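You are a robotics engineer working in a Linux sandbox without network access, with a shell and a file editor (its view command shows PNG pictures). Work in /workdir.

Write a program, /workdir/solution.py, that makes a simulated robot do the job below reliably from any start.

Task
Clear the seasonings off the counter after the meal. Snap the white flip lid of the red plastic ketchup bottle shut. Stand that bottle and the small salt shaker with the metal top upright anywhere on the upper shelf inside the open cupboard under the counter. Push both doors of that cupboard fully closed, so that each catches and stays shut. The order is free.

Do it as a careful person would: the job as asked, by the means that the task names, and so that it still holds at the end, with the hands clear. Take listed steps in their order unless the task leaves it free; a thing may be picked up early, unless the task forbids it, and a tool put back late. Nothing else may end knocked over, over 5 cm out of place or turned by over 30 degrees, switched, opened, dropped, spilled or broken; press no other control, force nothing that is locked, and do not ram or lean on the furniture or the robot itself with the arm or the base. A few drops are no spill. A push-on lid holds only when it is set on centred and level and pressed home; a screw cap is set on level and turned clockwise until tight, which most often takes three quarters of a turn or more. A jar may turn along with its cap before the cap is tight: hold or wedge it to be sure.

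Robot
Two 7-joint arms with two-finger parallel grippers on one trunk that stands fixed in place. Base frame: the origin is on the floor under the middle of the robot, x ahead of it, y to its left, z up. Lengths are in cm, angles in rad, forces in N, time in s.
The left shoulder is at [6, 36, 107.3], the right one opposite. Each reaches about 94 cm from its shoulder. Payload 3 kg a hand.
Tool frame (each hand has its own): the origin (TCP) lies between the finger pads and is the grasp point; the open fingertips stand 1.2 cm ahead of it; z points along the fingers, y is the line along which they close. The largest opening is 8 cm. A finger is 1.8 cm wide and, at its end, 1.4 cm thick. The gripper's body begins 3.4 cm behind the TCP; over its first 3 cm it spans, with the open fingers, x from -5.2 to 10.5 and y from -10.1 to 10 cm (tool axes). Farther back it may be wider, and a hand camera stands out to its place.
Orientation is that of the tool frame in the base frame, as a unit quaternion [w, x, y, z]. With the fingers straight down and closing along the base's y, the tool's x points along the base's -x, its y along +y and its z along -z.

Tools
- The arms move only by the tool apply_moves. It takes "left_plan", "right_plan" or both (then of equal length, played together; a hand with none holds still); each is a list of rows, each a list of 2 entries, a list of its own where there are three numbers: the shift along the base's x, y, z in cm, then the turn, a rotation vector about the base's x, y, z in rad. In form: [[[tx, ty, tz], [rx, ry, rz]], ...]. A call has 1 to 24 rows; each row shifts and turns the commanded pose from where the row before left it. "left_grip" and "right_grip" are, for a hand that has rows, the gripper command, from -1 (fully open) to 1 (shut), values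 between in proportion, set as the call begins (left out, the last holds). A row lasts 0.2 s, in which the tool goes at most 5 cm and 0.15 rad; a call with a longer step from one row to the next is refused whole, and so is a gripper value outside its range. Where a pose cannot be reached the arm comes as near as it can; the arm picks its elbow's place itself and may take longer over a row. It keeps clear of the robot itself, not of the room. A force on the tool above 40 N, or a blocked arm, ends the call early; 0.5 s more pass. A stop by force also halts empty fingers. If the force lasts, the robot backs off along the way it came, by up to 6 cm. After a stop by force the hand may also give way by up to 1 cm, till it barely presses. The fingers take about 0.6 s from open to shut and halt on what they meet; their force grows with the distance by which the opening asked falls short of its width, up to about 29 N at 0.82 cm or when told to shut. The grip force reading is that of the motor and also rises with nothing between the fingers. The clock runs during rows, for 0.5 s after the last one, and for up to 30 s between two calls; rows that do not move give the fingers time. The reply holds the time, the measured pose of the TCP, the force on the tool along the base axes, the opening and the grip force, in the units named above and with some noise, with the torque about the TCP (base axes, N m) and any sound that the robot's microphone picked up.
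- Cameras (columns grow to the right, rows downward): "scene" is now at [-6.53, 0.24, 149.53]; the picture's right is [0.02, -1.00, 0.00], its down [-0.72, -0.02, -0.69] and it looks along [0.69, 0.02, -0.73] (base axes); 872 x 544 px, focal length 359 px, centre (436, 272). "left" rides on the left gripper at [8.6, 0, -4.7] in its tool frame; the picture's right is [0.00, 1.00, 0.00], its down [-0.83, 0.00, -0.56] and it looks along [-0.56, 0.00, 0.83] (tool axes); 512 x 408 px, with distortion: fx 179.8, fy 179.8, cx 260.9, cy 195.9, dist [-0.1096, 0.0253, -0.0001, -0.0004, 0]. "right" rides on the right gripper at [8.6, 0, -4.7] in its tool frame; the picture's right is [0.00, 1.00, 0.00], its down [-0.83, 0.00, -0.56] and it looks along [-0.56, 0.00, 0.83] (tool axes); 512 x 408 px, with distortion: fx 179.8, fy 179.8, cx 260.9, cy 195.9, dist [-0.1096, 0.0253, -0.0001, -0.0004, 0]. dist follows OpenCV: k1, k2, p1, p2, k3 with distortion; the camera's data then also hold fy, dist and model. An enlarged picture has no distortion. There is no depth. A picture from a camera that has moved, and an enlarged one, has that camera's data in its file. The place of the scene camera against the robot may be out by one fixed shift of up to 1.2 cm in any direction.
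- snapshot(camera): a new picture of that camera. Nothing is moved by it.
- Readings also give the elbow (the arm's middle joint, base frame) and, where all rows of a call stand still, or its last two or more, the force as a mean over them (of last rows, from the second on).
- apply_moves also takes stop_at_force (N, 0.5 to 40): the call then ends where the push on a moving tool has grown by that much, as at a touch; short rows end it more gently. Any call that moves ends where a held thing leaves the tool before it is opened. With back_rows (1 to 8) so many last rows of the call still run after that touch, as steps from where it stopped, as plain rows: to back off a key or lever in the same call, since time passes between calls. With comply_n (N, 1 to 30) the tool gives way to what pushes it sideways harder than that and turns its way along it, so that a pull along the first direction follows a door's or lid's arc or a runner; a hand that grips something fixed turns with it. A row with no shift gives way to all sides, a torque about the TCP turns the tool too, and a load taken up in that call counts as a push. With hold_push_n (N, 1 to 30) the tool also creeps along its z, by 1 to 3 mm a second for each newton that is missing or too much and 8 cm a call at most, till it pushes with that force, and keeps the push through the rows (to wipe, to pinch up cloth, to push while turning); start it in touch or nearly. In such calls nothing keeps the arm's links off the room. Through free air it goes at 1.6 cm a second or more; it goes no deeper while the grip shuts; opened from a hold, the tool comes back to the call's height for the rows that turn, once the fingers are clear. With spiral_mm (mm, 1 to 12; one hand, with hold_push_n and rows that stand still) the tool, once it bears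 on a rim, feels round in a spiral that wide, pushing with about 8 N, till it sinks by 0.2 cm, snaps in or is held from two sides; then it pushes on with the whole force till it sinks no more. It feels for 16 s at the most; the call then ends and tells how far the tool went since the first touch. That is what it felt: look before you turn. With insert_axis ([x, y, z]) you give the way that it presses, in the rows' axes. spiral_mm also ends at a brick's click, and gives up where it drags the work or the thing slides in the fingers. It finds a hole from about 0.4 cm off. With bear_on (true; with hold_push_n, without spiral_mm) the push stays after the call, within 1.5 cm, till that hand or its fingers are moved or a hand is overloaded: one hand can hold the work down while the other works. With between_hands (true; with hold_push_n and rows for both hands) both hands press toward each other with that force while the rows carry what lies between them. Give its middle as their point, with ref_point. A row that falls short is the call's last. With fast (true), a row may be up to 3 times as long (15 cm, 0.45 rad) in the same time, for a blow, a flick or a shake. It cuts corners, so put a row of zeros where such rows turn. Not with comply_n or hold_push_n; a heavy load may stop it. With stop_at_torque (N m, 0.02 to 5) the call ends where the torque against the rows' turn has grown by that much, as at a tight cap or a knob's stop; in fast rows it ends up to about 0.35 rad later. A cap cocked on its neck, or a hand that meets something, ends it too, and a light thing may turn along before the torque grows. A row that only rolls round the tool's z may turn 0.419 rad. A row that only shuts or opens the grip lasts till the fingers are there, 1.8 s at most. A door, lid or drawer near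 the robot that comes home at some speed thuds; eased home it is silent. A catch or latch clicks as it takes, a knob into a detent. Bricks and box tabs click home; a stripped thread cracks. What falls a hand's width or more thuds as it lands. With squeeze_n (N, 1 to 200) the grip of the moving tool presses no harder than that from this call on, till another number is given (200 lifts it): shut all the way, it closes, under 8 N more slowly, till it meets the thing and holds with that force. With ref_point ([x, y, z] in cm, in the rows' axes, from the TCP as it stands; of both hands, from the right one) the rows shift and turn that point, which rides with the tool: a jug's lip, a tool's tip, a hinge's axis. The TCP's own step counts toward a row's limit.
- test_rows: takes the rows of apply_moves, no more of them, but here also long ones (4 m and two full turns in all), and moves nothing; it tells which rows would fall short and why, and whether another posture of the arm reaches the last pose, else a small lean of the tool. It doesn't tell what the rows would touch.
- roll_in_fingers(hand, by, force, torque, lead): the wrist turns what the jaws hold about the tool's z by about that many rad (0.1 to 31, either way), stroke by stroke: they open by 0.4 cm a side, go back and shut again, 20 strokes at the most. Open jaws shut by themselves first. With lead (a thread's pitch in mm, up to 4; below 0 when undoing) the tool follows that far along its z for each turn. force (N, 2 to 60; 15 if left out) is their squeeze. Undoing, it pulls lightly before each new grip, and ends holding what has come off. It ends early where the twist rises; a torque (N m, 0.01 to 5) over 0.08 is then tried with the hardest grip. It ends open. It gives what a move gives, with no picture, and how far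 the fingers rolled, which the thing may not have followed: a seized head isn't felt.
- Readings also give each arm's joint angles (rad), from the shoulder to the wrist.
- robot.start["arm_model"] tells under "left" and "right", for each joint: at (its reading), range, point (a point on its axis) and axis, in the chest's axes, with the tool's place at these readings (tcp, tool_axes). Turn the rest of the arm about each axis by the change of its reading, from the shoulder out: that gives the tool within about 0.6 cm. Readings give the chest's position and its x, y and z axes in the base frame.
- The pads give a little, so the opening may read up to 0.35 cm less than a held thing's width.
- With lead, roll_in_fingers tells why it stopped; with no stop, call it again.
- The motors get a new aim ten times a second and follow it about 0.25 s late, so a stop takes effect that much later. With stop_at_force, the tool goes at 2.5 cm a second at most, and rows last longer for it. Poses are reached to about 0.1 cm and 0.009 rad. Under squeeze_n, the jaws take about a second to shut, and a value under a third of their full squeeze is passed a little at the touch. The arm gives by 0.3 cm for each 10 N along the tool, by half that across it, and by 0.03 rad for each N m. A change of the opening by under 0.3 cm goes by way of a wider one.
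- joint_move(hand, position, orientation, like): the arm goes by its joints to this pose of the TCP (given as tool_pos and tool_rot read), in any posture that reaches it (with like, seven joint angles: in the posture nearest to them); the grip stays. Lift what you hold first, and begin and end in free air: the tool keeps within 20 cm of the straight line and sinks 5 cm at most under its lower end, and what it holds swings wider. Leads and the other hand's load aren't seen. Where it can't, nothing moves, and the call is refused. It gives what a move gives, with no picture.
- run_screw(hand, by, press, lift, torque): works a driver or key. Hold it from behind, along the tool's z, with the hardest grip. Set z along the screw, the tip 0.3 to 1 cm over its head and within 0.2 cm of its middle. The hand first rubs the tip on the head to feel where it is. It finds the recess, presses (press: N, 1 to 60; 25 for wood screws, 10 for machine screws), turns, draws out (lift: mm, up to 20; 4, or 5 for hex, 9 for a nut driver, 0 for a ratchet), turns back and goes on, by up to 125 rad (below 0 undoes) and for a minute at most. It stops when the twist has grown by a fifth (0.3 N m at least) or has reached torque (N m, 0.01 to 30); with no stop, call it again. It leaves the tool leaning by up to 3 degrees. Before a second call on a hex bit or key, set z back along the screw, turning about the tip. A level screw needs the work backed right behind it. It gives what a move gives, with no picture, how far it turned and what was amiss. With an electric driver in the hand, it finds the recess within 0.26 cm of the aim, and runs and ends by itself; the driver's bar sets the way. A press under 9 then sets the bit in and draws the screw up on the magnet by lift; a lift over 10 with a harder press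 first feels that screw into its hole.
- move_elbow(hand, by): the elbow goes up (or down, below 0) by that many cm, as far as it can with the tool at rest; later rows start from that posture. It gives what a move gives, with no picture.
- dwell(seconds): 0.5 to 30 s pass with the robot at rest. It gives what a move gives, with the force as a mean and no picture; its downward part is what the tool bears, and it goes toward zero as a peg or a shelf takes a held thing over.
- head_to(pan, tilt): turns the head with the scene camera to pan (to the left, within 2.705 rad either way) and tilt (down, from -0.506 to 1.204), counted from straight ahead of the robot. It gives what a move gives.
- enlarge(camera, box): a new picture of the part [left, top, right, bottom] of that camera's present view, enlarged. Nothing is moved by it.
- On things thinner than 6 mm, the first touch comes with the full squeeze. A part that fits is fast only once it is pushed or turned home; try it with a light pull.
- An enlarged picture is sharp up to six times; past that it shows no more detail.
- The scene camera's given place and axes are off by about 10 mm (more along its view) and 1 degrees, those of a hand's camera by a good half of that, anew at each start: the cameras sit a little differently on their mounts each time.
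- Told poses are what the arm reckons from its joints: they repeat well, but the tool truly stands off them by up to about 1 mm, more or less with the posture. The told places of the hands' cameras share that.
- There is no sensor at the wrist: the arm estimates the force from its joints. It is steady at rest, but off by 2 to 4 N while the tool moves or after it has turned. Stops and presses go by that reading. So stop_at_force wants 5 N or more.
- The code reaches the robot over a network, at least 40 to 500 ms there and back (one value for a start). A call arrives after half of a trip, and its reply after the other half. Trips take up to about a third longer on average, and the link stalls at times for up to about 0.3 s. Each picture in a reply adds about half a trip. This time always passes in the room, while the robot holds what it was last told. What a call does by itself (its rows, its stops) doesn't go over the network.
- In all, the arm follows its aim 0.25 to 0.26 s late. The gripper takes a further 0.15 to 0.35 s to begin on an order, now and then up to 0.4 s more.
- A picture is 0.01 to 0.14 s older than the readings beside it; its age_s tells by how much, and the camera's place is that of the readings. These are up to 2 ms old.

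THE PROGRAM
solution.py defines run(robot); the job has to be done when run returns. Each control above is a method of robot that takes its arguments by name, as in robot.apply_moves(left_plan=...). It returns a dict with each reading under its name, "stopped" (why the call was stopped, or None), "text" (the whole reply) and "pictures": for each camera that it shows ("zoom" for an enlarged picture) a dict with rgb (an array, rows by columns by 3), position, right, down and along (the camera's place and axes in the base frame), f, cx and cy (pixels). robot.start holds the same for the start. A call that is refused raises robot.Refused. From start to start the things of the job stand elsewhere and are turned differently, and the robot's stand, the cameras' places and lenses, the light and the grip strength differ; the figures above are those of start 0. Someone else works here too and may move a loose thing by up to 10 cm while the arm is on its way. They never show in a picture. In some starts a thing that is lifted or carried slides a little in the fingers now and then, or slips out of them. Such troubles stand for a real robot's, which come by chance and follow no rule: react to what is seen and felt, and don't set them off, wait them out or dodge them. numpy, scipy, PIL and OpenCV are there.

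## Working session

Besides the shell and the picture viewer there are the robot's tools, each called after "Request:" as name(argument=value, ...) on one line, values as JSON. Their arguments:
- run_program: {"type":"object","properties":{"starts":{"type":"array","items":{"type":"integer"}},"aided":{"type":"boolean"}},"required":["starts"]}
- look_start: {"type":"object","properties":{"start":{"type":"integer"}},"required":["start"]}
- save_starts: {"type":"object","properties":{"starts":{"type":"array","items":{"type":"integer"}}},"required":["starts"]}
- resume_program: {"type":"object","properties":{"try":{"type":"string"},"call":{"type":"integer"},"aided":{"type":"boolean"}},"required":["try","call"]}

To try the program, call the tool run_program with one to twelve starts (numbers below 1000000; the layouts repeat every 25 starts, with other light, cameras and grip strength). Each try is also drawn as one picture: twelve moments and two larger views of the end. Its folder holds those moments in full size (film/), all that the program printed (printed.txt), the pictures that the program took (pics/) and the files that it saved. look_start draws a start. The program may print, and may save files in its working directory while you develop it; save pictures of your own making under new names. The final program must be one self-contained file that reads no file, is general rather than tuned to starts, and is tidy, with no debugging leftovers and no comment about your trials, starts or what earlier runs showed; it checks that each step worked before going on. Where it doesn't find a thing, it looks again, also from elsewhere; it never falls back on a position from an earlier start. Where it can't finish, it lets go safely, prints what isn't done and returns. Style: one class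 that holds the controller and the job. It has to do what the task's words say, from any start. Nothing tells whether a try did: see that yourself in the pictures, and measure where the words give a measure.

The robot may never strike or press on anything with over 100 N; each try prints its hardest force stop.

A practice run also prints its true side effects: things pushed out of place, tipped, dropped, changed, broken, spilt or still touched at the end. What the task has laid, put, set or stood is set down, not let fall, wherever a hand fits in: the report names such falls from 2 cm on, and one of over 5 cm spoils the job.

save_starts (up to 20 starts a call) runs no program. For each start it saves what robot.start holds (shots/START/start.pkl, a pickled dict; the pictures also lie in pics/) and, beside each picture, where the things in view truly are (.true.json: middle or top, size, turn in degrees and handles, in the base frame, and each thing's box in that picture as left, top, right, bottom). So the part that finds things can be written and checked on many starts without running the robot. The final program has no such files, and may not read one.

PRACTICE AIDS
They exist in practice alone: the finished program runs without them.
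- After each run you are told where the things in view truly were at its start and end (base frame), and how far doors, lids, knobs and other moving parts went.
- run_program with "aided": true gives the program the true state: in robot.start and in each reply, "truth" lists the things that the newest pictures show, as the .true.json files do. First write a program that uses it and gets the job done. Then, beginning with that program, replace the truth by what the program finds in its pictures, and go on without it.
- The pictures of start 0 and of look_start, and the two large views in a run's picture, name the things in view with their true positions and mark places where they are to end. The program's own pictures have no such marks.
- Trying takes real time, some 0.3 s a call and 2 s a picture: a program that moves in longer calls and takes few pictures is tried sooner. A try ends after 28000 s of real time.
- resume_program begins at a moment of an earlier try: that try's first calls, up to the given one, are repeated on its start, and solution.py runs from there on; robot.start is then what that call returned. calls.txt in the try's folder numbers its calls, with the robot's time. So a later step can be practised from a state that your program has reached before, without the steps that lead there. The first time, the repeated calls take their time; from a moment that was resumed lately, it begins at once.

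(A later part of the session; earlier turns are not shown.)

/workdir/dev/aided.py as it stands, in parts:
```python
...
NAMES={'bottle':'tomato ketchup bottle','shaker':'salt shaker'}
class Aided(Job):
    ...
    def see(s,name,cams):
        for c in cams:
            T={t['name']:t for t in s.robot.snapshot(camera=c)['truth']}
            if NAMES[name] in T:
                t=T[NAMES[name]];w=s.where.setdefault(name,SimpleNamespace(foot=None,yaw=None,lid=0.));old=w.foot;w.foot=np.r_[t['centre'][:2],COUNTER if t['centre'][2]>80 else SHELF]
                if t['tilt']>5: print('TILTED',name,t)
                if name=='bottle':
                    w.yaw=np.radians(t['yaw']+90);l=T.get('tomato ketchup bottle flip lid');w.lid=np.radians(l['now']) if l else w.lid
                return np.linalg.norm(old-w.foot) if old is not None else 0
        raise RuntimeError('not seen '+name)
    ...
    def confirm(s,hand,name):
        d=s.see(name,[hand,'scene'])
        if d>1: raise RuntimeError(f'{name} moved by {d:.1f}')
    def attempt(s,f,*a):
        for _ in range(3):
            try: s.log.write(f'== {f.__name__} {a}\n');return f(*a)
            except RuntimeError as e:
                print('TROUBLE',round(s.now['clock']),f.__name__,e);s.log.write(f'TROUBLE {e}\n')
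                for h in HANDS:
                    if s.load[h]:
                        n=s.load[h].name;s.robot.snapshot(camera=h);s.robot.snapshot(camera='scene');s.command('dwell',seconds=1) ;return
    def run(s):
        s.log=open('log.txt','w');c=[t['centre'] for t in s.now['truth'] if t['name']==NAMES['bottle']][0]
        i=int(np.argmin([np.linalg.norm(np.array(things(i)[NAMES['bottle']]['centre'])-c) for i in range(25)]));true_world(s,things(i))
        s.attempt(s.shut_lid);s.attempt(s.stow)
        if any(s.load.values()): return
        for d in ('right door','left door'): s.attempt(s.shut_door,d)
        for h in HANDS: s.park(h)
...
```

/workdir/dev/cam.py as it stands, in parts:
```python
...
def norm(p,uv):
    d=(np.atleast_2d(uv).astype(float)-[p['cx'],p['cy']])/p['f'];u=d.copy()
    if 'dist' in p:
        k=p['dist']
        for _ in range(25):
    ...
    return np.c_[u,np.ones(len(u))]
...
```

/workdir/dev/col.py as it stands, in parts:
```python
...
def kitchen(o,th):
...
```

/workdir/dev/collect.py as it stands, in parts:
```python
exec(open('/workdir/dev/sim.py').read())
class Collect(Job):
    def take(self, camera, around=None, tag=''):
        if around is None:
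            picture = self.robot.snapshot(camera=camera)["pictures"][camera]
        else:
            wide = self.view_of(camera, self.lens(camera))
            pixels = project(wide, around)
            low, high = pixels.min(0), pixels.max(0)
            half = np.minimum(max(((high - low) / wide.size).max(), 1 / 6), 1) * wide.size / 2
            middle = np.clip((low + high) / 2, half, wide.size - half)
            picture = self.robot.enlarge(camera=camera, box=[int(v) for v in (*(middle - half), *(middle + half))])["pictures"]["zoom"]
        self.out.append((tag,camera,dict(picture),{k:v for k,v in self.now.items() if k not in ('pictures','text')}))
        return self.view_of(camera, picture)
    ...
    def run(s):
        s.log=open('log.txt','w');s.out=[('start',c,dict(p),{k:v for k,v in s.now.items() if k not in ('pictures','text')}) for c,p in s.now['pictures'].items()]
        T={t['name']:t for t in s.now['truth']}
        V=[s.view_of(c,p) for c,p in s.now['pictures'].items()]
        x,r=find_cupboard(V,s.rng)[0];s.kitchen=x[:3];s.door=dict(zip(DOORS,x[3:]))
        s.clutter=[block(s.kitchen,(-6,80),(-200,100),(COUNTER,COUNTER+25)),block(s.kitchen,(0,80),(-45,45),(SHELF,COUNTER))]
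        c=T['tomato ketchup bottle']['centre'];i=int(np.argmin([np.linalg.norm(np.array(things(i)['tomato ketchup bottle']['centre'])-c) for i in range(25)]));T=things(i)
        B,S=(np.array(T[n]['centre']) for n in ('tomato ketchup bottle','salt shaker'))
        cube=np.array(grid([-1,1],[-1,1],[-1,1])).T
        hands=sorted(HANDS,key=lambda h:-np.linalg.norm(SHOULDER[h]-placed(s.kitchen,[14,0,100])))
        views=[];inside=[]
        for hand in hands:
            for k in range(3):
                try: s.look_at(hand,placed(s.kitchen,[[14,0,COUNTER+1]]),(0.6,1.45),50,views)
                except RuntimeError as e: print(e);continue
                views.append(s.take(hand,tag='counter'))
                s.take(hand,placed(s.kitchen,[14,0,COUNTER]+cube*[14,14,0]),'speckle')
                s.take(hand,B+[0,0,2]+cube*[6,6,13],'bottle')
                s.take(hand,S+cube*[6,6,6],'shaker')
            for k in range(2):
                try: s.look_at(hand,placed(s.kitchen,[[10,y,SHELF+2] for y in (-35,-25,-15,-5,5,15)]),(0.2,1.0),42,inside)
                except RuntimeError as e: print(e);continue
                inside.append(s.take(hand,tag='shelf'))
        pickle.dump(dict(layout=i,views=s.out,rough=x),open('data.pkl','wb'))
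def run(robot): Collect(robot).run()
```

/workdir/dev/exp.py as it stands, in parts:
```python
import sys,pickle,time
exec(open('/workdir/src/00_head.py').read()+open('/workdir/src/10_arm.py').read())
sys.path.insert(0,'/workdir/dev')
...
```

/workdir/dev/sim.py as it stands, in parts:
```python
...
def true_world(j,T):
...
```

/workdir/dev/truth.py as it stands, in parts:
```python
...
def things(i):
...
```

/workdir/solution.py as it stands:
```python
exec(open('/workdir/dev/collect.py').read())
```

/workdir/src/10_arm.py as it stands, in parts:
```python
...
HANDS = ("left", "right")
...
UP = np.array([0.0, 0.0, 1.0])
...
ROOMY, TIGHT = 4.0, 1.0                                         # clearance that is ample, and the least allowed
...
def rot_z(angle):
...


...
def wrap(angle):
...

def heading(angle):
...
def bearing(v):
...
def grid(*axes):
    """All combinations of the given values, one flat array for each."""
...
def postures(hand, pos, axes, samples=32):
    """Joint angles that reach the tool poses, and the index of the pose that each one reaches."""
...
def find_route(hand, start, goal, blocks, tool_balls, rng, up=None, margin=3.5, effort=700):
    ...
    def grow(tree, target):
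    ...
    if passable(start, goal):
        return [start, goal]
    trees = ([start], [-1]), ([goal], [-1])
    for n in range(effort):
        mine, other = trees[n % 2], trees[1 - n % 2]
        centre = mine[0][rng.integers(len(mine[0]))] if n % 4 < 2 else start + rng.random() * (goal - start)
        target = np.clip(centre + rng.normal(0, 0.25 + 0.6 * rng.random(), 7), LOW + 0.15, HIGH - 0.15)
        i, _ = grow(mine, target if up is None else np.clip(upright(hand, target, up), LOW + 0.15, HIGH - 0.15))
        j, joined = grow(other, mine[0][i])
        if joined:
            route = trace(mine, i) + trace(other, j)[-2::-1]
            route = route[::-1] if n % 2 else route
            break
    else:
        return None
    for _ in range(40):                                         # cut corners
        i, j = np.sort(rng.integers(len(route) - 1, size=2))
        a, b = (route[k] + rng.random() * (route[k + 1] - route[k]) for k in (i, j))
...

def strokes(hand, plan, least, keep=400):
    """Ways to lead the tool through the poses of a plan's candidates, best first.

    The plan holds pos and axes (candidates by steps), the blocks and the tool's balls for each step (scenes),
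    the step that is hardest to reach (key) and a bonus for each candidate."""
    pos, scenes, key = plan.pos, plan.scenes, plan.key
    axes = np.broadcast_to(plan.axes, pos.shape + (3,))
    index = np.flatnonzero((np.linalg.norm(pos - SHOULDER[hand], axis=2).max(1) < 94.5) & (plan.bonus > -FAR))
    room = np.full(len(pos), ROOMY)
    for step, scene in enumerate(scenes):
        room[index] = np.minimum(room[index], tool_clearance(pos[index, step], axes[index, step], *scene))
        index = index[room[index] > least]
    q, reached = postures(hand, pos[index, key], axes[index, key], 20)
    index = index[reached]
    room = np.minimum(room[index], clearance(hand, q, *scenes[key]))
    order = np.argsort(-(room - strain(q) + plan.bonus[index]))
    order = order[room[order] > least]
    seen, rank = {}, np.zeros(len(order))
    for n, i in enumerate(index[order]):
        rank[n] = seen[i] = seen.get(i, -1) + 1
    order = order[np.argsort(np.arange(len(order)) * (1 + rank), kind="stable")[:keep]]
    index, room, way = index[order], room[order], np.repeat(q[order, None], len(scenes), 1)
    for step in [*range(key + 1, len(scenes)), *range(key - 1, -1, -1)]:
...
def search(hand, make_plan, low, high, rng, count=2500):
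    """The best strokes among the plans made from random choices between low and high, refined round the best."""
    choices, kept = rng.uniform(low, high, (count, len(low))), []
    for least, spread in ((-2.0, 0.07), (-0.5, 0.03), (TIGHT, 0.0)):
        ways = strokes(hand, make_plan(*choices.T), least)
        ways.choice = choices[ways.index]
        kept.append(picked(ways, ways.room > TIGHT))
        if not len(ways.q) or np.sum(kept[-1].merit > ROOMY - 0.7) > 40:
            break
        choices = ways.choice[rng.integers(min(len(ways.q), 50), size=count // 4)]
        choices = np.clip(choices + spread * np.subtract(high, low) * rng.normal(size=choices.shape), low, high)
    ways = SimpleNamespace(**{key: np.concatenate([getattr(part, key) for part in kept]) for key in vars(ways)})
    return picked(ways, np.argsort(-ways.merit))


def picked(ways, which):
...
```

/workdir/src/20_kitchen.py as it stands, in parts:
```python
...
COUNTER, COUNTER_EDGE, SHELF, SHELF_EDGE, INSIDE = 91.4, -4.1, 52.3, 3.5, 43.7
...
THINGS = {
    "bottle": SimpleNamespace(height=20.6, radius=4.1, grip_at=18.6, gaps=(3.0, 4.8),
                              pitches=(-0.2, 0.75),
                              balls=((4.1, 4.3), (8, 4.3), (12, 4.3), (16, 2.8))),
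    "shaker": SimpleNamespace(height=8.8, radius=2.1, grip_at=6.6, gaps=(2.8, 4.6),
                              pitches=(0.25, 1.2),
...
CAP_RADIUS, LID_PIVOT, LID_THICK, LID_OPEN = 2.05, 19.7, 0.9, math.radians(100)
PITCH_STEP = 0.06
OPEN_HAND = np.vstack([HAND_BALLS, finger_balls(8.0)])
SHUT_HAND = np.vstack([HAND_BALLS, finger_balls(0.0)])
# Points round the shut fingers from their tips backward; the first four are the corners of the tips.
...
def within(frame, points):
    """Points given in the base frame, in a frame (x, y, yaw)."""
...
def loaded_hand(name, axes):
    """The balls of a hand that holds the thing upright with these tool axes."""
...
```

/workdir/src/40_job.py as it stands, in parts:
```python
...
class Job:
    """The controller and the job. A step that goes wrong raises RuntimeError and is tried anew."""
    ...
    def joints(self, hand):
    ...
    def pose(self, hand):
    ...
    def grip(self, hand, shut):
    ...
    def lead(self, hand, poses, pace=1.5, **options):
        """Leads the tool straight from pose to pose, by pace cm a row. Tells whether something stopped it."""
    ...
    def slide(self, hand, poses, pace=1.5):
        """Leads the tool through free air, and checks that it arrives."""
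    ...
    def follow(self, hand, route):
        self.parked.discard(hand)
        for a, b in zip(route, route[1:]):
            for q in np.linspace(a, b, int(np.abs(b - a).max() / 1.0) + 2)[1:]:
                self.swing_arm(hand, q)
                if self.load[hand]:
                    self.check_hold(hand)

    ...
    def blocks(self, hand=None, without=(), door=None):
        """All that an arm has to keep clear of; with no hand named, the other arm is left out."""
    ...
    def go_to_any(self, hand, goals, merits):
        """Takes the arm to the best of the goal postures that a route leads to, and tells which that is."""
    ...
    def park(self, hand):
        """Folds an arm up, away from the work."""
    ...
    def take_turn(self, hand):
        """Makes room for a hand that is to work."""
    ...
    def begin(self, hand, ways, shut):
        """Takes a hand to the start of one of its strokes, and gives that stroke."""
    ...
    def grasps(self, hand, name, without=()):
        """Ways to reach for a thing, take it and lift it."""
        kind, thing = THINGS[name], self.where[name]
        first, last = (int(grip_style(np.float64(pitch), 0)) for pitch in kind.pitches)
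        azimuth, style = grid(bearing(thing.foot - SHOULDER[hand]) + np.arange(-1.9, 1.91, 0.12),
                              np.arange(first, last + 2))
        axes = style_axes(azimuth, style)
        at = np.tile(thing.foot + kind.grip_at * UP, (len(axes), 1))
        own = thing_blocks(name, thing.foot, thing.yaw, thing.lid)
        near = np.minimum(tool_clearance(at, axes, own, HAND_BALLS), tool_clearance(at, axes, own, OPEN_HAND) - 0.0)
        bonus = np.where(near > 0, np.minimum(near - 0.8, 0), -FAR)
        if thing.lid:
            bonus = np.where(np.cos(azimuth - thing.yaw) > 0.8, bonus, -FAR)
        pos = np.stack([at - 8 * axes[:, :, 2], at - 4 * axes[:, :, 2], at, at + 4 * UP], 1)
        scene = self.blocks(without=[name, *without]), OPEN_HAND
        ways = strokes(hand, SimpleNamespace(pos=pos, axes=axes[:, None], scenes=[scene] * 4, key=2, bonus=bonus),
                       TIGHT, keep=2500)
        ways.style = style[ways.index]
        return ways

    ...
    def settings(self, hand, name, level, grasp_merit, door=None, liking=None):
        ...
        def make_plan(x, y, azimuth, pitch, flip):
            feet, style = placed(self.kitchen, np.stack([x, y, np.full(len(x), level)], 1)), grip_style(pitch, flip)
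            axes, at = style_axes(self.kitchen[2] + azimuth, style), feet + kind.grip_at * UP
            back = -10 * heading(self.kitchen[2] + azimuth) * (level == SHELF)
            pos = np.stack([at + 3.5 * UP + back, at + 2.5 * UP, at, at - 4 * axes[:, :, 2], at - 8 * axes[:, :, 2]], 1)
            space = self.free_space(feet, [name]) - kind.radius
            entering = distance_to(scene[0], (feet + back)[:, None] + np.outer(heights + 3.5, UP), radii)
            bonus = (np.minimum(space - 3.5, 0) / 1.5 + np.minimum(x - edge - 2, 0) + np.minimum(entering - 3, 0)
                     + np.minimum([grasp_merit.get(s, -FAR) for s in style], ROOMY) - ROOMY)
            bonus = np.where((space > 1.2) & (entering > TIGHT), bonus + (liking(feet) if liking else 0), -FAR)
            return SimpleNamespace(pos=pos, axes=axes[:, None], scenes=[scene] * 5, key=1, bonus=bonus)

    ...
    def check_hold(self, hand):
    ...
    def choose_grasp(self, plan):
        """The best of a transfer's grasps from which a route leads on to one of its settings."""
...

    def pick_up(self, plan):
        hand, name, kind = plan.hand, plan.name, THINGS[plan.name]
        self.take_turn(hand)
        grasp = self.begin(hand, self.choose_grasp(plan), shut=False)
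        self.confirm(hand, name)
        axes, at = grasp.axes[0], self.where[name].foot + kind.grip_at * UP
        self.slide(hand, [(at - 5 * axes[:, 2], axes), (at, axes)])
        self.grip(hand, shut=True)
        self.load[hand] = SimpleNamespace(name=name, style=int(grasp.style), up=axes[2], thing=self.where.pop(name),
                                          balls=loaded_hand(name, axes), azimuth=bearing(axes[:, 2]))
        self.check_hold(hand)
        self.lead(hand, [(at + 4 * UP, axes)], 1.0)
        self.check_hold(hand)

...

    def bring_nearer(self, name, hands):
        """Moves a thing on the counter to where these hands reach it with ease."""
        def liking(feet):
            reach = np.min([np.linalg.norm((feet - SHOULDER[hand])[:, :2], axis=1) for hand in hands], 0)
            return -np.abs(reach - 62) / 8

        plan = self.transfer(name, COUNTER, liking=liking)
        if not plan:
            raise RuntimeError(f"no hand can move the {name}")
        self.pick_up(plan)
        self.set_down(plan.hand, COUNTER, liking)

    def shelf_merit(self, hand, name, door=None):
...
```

View /workdir/dev/o.png

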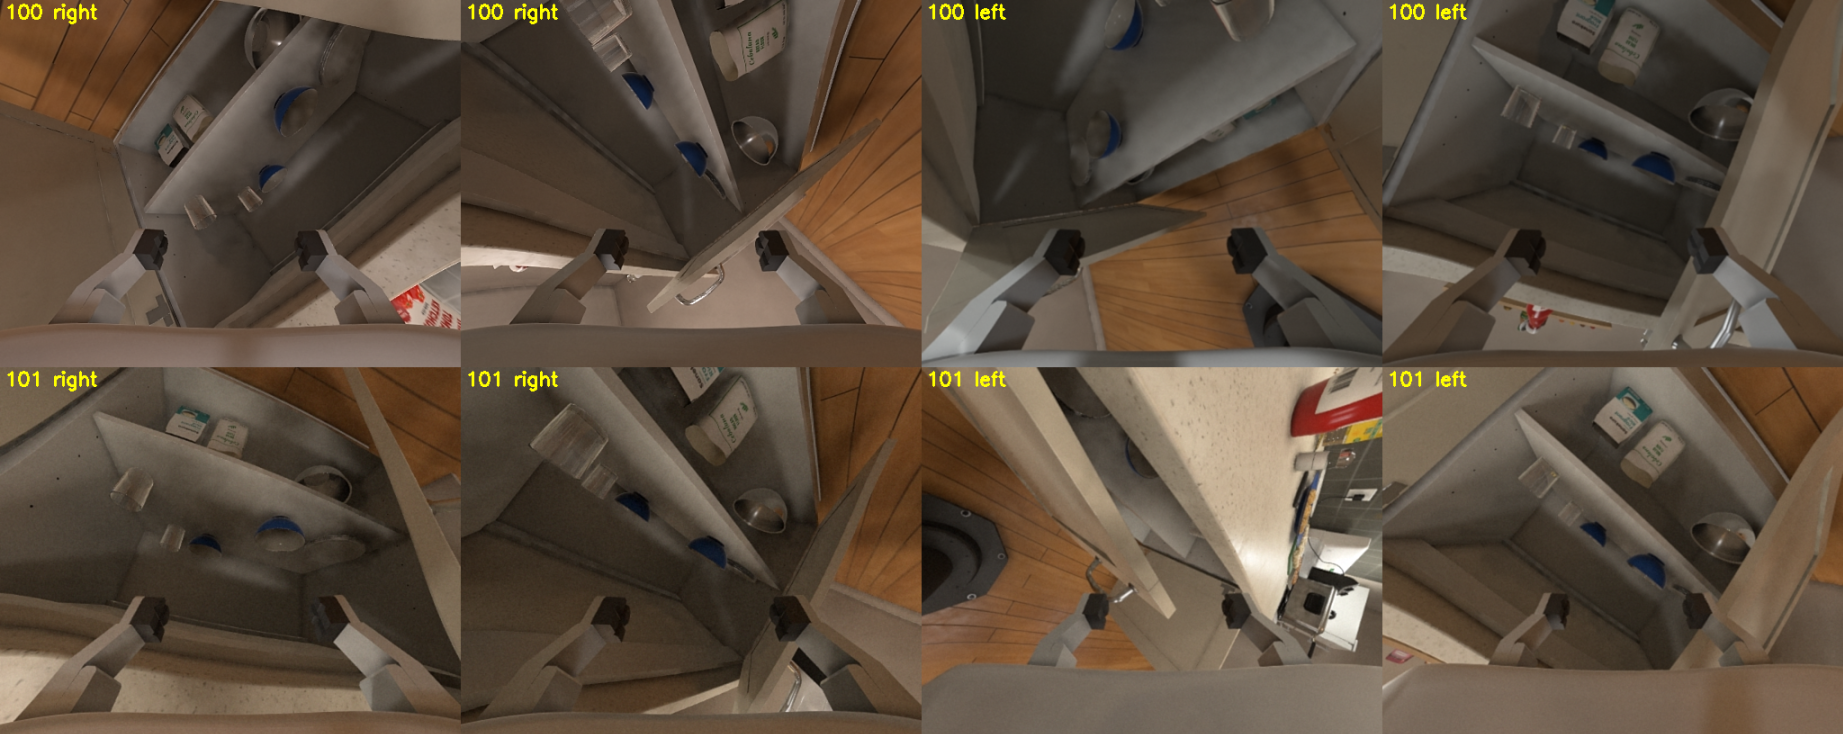

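```bash
cd /workdir; python - <<'EOF'
import re
p='src/10_arm.py';s=open(p).read()
s=s.replace('''def strokes(hand, plan, least, keep=400):
    """Ways to lead the tool through the poses of a plan's candidates, best first.
''','''def strokes(hand, plan, least, keep=400, start=None):
    """Ways to lead the tool through the poses of a plan's candidates, best first; with start, from that posture.
''')
s=s.replace('''    q, reached = postures(hand, pos[index, key], axes[index, key], 20)
    index = index[reached]
''','''    if start is None:
        q, reached = postures(hand, pos[index, key], axes[index, key], 20)
        index = index[reached]
    else:
        q = np.tile(start, (len(index), 1))
''')
open(p,'w').write(s)
p='src/20_kitchen.py';s=open(p).read()
s=s.replace("PITCH_STEP = 0.06\n","PITCH_STEP = 0.06\nLIFT = 2.5                                                      # how high a thing is carried over a surface\n")
open(p,'w').write(s)
p='src/40_job.py';s=open(p).read()
s=s.replace("at, at + 4 * UP], 1)\n        scene = self.blocks(without=[name, *without])","at, at + LIFT * UP], 1)\n        scene = self.blocks(without=[name, *without])")
s=s.replace("at + 3.5 * UP + back, at + 2.5 * UP, at,","at + 3.5 * UP + back, at + LIFT * UP, at,")
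a=s.index("    def pick_up(self, plan):");b=s.index("    def bring_nearer")
s=s[:a]+'''    def pick_up(self, hand, name, grasp):
        grasp = self.begin(hand, grasp, shut=False)
        self.confirm(hand, name)
        axes, at = grasp.axes[0], self.where[name].foot + THINGS[name].grip_at * UP
        self.slide(hand, [(at - 5 * axes[:, 2], axes), (at, axes)])
        self.grip(hand, shut=True)
        self.load[hand] = SimpleNamespace(name=name, style=int(grasp.style), up=axes[2], thing=self.where.pop(name),
                                          balls=loaded_hand(name, axes), azimuth=bearing(axes[:, 2]))
        self.check_hold(hand)
        self.slide(hand, [(at + LIFT * UP, axes)], 1.0)
        self.check_hold(hand)

    def glide(self, hand, settings, level):
        """Carries the load straight and low, where a slip does least harm: to a setting or off the counter's edge."""
        (pos, axes), load, part = self.pose(hand), self.load[hand], np.linspace(0, 1, 12)
        if level == COUNTER:
            shift, turned = settings.pos[:, 1] - pos, wrap(bearing(settings.axes[:, 0, :, 2]) - bearing(axes[:, 2]))
        else:
            course, turned = grid(np.linspace(-1.2, 1.2, 13), np.linspace(-1, 1, 9))
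            length = (within(self.kitchen, pos)[0] - COUNTER_EDGE + THINGS[load.name].radius) / np.cos(course)
            shift = -heading(self.kitchen[2] + course) * length[:, None]
        plan = SimpleNamespace(pos=pos + shift[:, None] * part[:, None], axes=rot_z(np.outer(turned, part)) @ axes,
                               scenes=[(self.blocks(hand), load.balls)] * len(part), key=0, bonus=np.zeros(len(shift)))
        ways = strokes(hand, plan, 1.5, start=self.joints(hand))
        if len(ways.q):
            apart = np.linalg.norm(ways.q[:, None, -1] - settings.q[:, 0], axis=2)
            way = picked(ways, np.argmax(ways.merit + (settings.merit - apart).max(1)))
            self.slide(hand, [(way.pos[-1], way.axes[-1])], 2.0)
            self.check_hold(hand)

    def set_down(self, hand, settings, level):
        load = self.load[hand]
        way = picked(settings, self.go_to_any(hand, settings.q[:, 0], settings.merit))
        axes = way.axes[0]
        self.slide(hand, [(way.pos[1], axes)])
        self.check_hold(hand)
        touched = self.lead(hand, [(way.pos[2] - 1.2 * UP, axes)], 0.25, stop_at_force=6)
        self.check_hold(hand)
        here = self.pose(hand)[0]
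        if not touched:
            raise RuntimeError(f"the {load.name} did not meet anything to stand on")
        self.grip(hand, shut=False)
        thing, self.load[hand] = load.thing, None
        thing.foot = np.r_[here[:2], level]
        if thing.yaw is not None:
            thing.yaw += bearing(axes[:, 2]) - load.azimuth
        self.where[load.name] = thing
        self.slide(hand, [(here - 8 * axes[:, 2], axes)])
        self.confirm(hand, load.name)

    def carry(self, plan):
        self.take_turn(plan.hand)
        grasp = self.choose_grasp(plan)
        again = self.settings(plan.hand, plan.name, plan.level, {grasp.style[0]: ROOMY}, liking=plan.liking)
        settings = joined([picked(plan.settings, plan.settings.style == grasp.style[0]), again])
        self.pick_up(plan.hand, plan.name, grasp)
        self.glide(plan.hand, settings, plan.level)
        self.set_down(plan.hand, settings, plan.level)

'''+s[b:]
s=s.replace("""        self.pick_up(plan)
        self.set_down(plan.hand, COUNTER, liking)
""","        self.carry(plan)\n").replace("""        self.pick_up(plan)
        self.set_down(plan.hand, SHELF, liking)
""","        self.carry(plan)\n")
s=s.replace("int(np.abs(b - a).max() / 1.0) + 2)[1:]","int(np.abs(b - a).max() / (0.6 if self.load[hand] else 1.0)) + 2)[1:]")
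open(p,'w').write(s)
p='src/10_arm.py';s=open(p).read()
s=s.replace('''    ways = SimpleNamespace(**{key: np.concatenate([getattr(part, key) for part in kept]) for key in vars(ways)})
    return picked(ways, np.argsort(-ways.merit))
''','''    return joined(kept)


def joined(parts):
    ways = SimpleNamespace(**{key: np.concatenate([getattr(part, key) for part in parts]) for key in vars(parts[0])})
    return picked(ways, np.argsort(-ways.merit))
''').replace("j, joined = grow(other, mine[0][i])\n        if joined:","j, met = grow(other, mine[0][i])\n        if met:")
open(p,'w').write(s)
EOF
cat > dev/collect2.py <<'EOF'
exec(open('/workdir/dev/collect.py').read().replace("exec(open('/workdir/dev/sim.py').read())","exec(open('/workdir/dev/aided.py').read())").replace('Collect(Job)','Collect(Aided)').replace('(0.2,1.0),42','(0.5,0.95),42').replace("inside.append(s.take(hand,tag='shelf'))","inside.append(s.take(hand,tag='shelf'))").replace("        pickle.dump(dict(layout=i","        s.i=i;s.rough=x;0 and pickle.dump(dict(layout=i"))
class Full(Collect):
    def shot(s,hand,tag):
        r=s.robot.snapshot(camera=hand);st={k:v for k,v in s.now.items() if k not in ('pictures','text')};st['truth']=r['truth']
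        s.out.append((tag,hand,dict(r['pictures'][hand]),st));return {t['name']:t for t in r['truth']}
    def use(s,name,T):
        t=T[NAMES[name]];w=s.where.setdefault(name,SimpleNamespace(foot=None,yaw=None,lid=0.));old=w.foot;w.foot=np.r_[t['centre'][:2],COUNTER if t['centre'][2]>80 else SHELF]
        if t['tilt']>5: print('TILTED',name,t)
        if name=='bottle':
            w.yaw=np.radians(t['yaw']+90);l=T.get('tomato ketchup bottle flip lid');w.lid=np.radians(l['now']) if l else w.lid
        return np.linalg.norm(old-w.foot) if old is not None else 0
    def inspect(s,name): pass
    def confirm(s,hand,name):
        T=s.shot(hand,'confirm '+name)
        d=s.use(name,T) if NAMES[name] in T else s.see(name,['scene']+list(HANDS))
        if d>1: raise RuntimeError(f'{name} moved by {d:.1f}')
    def shut_lid(s):
        Job.shut_lid(s)
        s.confirm([h for h in HANDS if h not in s.parked][0],'bottle')
    def swing_door(s,name,goal):
        Job.swing_door(s,name,goal);s.shot([h for h in HANDS if h not in s.parked][0],'door')
    def run(s):
        try:
            Collect.run(s);true_world(s,things(s.i))
            s.attempt(s.shut_lid);s.attempt(s.stow)
            if any(s.load.values()): return
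            for d in ('right door','left door'): s.attempt(s.shut_door,d)
            for h in HANDS: s.park(h);s.shot(h,'end')
        finally: pickle.dump(dict(layout=s.i,views=s.out,rough=s.rough),open('data.pkl','wb'))
def run(robot): Full(robot).run()
EOF
echo "exec(open('/workdir/dev/collect2.py').read())" > solution.py; df -h /workdir | tail -1
```

```text
/dev/vda        252G  1.9G   80G   3% /
```

Request:
run_program(starts=[104,108,109,110], aided=true)

```text
start 104: the program ran to its end; ended at 348 s after 167 calls; force stops 0; side effects: none; picture: runs/014_start104/film.png
truly, at the start (base frame, cm): tomato ketchup bottle flip lid middle [83.2, 48.9, 113.0], turned to 100.0 degrees (shut 0.0, open 150.0); tomato ketchup bottle middle [85.8, 48.4, 101.2], turned 78.0 degrees; top cupboard shelf top [87.9, 40.8, 52.3], turned -45.0 degrees; salt shaker middle [76.8, 42.9, 95.8], turned 116.0 degrees; left cupboard door middle [45.1, 31.7, 51.3], turned to 20.0 degrees (shut 0.0, open 108.0); right cupboard door middle [82.4, -27.9, 51.3], turned to 90.0 degrees (shut 0.0, open 108.0); kitchen scale tare button middle [59.7, 63.2, 93.3], slid to -0.0 (shut 0.0, open 0.2); tea towel middle [38.1, 60.7, 91.7], its own corners [[41.2, 44.3, 91.5], [41.7, 44.6, 91.7], [40.9, 45.3, 91.8], [40.6, 45.2, 91.9]], 26% lying open
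truly, at the end (base frame, cm): tomato ketchup bottle middle [85.0, 16.7, 62.0], turned 82.0 degrees; salt shaker middle [76.1, 21.1, 56.7], turned 138.0 degrees; left cupboard door middle [51.4, 36.5, 51.3], turned to -0.0 degrees (shut 0.0, open 108.0); right cupboard door middle [83.6, 4.3, 51.3], turned to -0.0 degrees (shut 0.0, open 108.0)
truly, parts that move: tomato ketchup bottle flip lid turns from 0 (shut) to 150 (open) degrees: 100 at the start, -0 to 100 on the way, -0 at the end; left cupboard door turns from 0 (shut) to 108 (open) degrees: 20 at the start, -0 to 45.6 on the way, -0 at the end; right cupboard door turns from 0 (shut) to 108 (open) degrees: 90 at the start, -0 to 90 on the way, -0 at the end; kitchen scale tare button slides from 0 (shut) to 2 (open) mm: -0 at the start, -0 to -0 on the way, -0 at the end; dial turns from 0 (shut) to 355 (open) degrees: 0 at the start, 0 to 0 on the way, 0 at the end
TROUBLE 218 stow bottle moved by 2.2

start 108: the program ran to its end; ended at 300 s after 160 calls; force stops 0; side effects: none; picture: runs/014_start108/film.png
truly, at the start (base frame, cm): tomato ketchup bottle flip lid middle [82.1, 3.0, 113.0], turned to 100.0 degrees (shut 0.0, open 150.0); tomato ketchup bottle middle [79.5, 2.3, 101.2], turned -75.0 degrees; salt shaker middle [91.5, -28.9, 95.8], turned -166.0 degrees; left cupboard door middle [64.3, 0.5, 51.3], turned to 20.0 degrees (shut 0.0, open 108.0); right cupboard door middle [48.5, -68.0, 51.3], turned to 90.0 degrees (shut 0.0, open 108.0)
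truly, at the end (base frame, cm): salt shaker middle [78.9, -51.2, 56.7], turned 176.0 degrees; left cupboard door middle [72.2, -0.5, 51.3], turned to -0.0 degrees (shut 0.0, open 108.0); right cupboard door middle [72.2, -46.1, 51.3], turned to -0.0 degrees (shut 0.0, open 108.0)
truly, parts that move: tomato ketchup bottle flip lid turns from 0 (shut) to 150 (open) degrees: 100 at the start, -0 to 100 on the way, -0 at the end; left cupboard door turns from 0 (shut) to 108 (open) degrees: 20 at the start, -0 to 20 on the way, -0 at the end; right cupboard door turns from 0 (shut) to 108 (open) degrees: 90 at the start, -0 to 90 on the way, -0 at the end

start 109: the program ran to its end; ended at 281 s after 154 calls; force stops 0; side effects: none; picture: runs/014_start109/film.png
truly, at the start (base frame, cm): tomato ketchup bottle flip lid middle [71.1, 58.8, 113.0], turned to 100.0 degrees (shut 0.0, open 150.0); tomato ketchup bottle middle [70.8, 61.5, 101.2], turned -173.0 degrees; top cupboard shelf top [73.7, 83.3, 52.3], turned -45.0 degrees; salt shaker middle [61.2, 77.4, 95.8], turned -157.0 degrees; left cupboard door middle [30.9, 74.2, 51.3], turned to 20.0 degrees (shut 0.0, open 108.0); right cupboard door middle [68.2, 14.6, 51.3], turned to 90.0 degrees (shut 0.0, open 108.0)
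truly, at the end (base frame, cm): salt shaker middle [75.9, 49.8, 56.7], turned -144.0 degrees; left cupboard door middle [37.2, 79.0, 51.3], turned to -0.0 degrees (shut 0.0, open 108.0); right cupboard door middle [69.5, 46.8, 51.3], turned to -0.0 degrees (shut 0.0, open 108.0)
truly, parts that move: tomato ketchup bottle flip lid turns from 0 (shut) to 150 (open) degrees: 100 at the start, -0 to 100 on the way, -0 at the end; left cupboard door turns from 0 (shut) to 108 (open) degrees: 20 at the start, -0 to 20 on the way, -0 at the end; right cupboard door turns from 0 (shut) to 108 (open) degrees: 90 at the start, -0 to 90 on the way, -0 at the end; kitchen scale tare button slides from 0 (shut) to 2 (open) mm: -0 at the start, -0 to -0 on the way, -0 at the end

start 110: the program ran to its end; ended at 302 s after 157 calls; force stops 0; side effects: none; picture: runs/014_start110/film.png
truly, at the start (base frame, cm): tomato ketchup bottle flip lid middle [67.5, 7.5, 113.0], turned to 100.0 degrees (shut 0.0, open 150.0); tomato ketchup bottle middle [68.5, 10.1, 101.2], turned 159.0 degrees; salt shaker middle [65.6, 19.3, 95.8], turned 73.0 degrees; left cupboard door middle [59.4, 45.5, 51.3], turned to 20.0 degrees (shut 0.0, open 108.0); right cupboard door middle [43.5, -23.0, 51.3], turned to 90.0 degrees (shut 0.0, open 108.0)
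truly, at the end (base frame, cm): tomato ketchup bottle middle [76.1, 3.4, 62.0], turned -98.0 degrees; salt shaker middle [74.3, 14.6, 56.7], turned -147.0 degrees; left cupboard door middle [67.2, 44.5, 51.3], turned to -0.0 degrees (shut 0.0, open 108.0); right cupboard door middle [67.2, -1.1, 51.3], turned to -0.0 degrees (shut 0.0, open 108.0)
truly, parts that move: tomato ketchup bottle flip lid turns from 0 (shut) to 150 (open) degrees: 100 at the start, -0 to 100 on the way, -0 at the end; left cupboard door turns from 0 (shut) to 108 (open) degrees: 20 at the start, -0 to 20 on the way, -0 at the end; right cupboard door turns from 0 (shut) to 108 (open) degrees: 90 at the start, -0 to 90 on the way, -0 at the end; kitchen scale tare button slides from 0 (shut) to 2 (open) mm: -0 at the start, -0 to -0 on the way, -0 at the end
```

```bash
cd /workdir; du -sh runs/014*
```

```text
46M	runs/014_start104
44M	runs/014_start108
45M	runs/014_start109
44M	runs/014_start110
```

```bash
cd /workdir; grep -n -B12 -A3 TROUBLE runs/014_start104/log.txt | cut -c1-220
```

```text
88- 193.2 apply l p[85.77, 48.36, 109.96] gap 7.99 F[-1.3, 5.4, 0.9]   | b[85.8, 48.4, 101.2] tilt 0 s[76.1, 21.1, 56.7] tilt 0 [-0.0, 45.6, 90.0]
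89- 195.0 apply l p[85.77, 48.44, 109.96] gap 3.89 F[-1.9, 4.0, 0.8]   | b[85.8, 48.4, 101.2] tilt 0 s[76.1, 21.1, 56.7] tilt 0 [-0.0, 45.6, 90.0]
90- 196.6 apply l p[85.78, 48.44, 112.53] gap 3.89 F[-3.3, 3.5, -2.5]   | b[85.9, 48.4, 103.7] tilt 1 s[76.1, 21.1, 56.7] tilt 0 [-0.0, 45.6, 90.0]
91- 202.2 apply l p[68.79, 6.33, 112.51] gap 3.91 F[-1.2, 5.9, -0.9]   | b[68.9, 6.3, 103.6] tilt 3 s[76.1, 21.1, 56.7] tilt 0 [0.2, 45.6, 90.0]
92- 203.6 joint l p[63.29, -5.66, 101.25] gap 3.91 F[-3.2, 5.1, -2.9]   | b[63.3, -5.7, 92.3] tilt 2 s[76.1, 21.1, 56.7] tilt 0 [0.2, 45.6, 90.0]
93- 205.3 joint l p[72.0, -2.9, 86.36] gap 3.91 F[-4.2, 5.8, -0.8]   | b[72.2, -2.5, 77.5] tilt 4 s[76.1, 21.1, 56.7] tilt 0 [0.2, 45.6, 90.0]
94- 206.6 joint l p[74.37, -0.48, 82.26] gap 3.91 F[-4.0, 4.9, -0.5]   | b[74.5, -0.2, 73.3] tilt 3 s[76.1, 21.1, 56.7] tilt 0 [0.2, 45.6, 90.0]
95- 208.2 joint l p[76.32, 11.52, 74.38] gap 3.91 F[-2.4, 3.3, -0.6]   | b[76.4, 11.6, 65.5] tilt 3 s[76.1, 21.1, 56.7] tilt 0 [0.2, 45.6, 90.0]
96- 210.5 apply l p[85.81, 14.72, 73.47] gap 3.91 F[-2.4, 4.6, -1.4]   | b[85.9, 14.8, 64.6] tilt 3 s[76.1, 21.1, 56.7] tilt 0 [0.2, 45.6, 90.0]
97- 213.7 apply l p[85.88, 14.66, 71.07] gap 3.91 F[-0.4, 2.6, -0.3]  stopped in row 12 (left hand): the force on the tool changed by as muc | b[86.0, 14.7, 62.2] tilt 3 s[76.1, 21.1, 56.7] tilt 0 [0.2, 45.6, 90.0]
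98- 215.3 apply l p[85.77, 14.76, 71.07] gap 7.99 F[0.2, -0.1, -0.8]   | b[85.1, 16.7, 62.1] tilt 0 s[76.1, 21.1, 56.7] tilt 0 [-0.0, 45.6, 90.0]
99- 217.5 apply l p[78.32, 11.99, 70.61] gap 7.99 F[0.3, 1.2, -0.5]   | b[85.0, 16.7, 62.0] tilt 0 s[76.1, 21.1, 56.7] tilt 0 [-0.0, 45.6, 90.0]
100:TROUBLE bottle moved by 2.2
101-== stow ()
102-== shut_door ('right door',)
103- 221.1 joint l p[65.19, -17.19, 100.24] gap 7.99 F[3.5, -2.4, -2.2]   | b[85.0, 16.7, 62.0] tilt 0 s[76.1, 21.1, 56.7] tilt 0 [-0.0, 45.6, 90.0]
```

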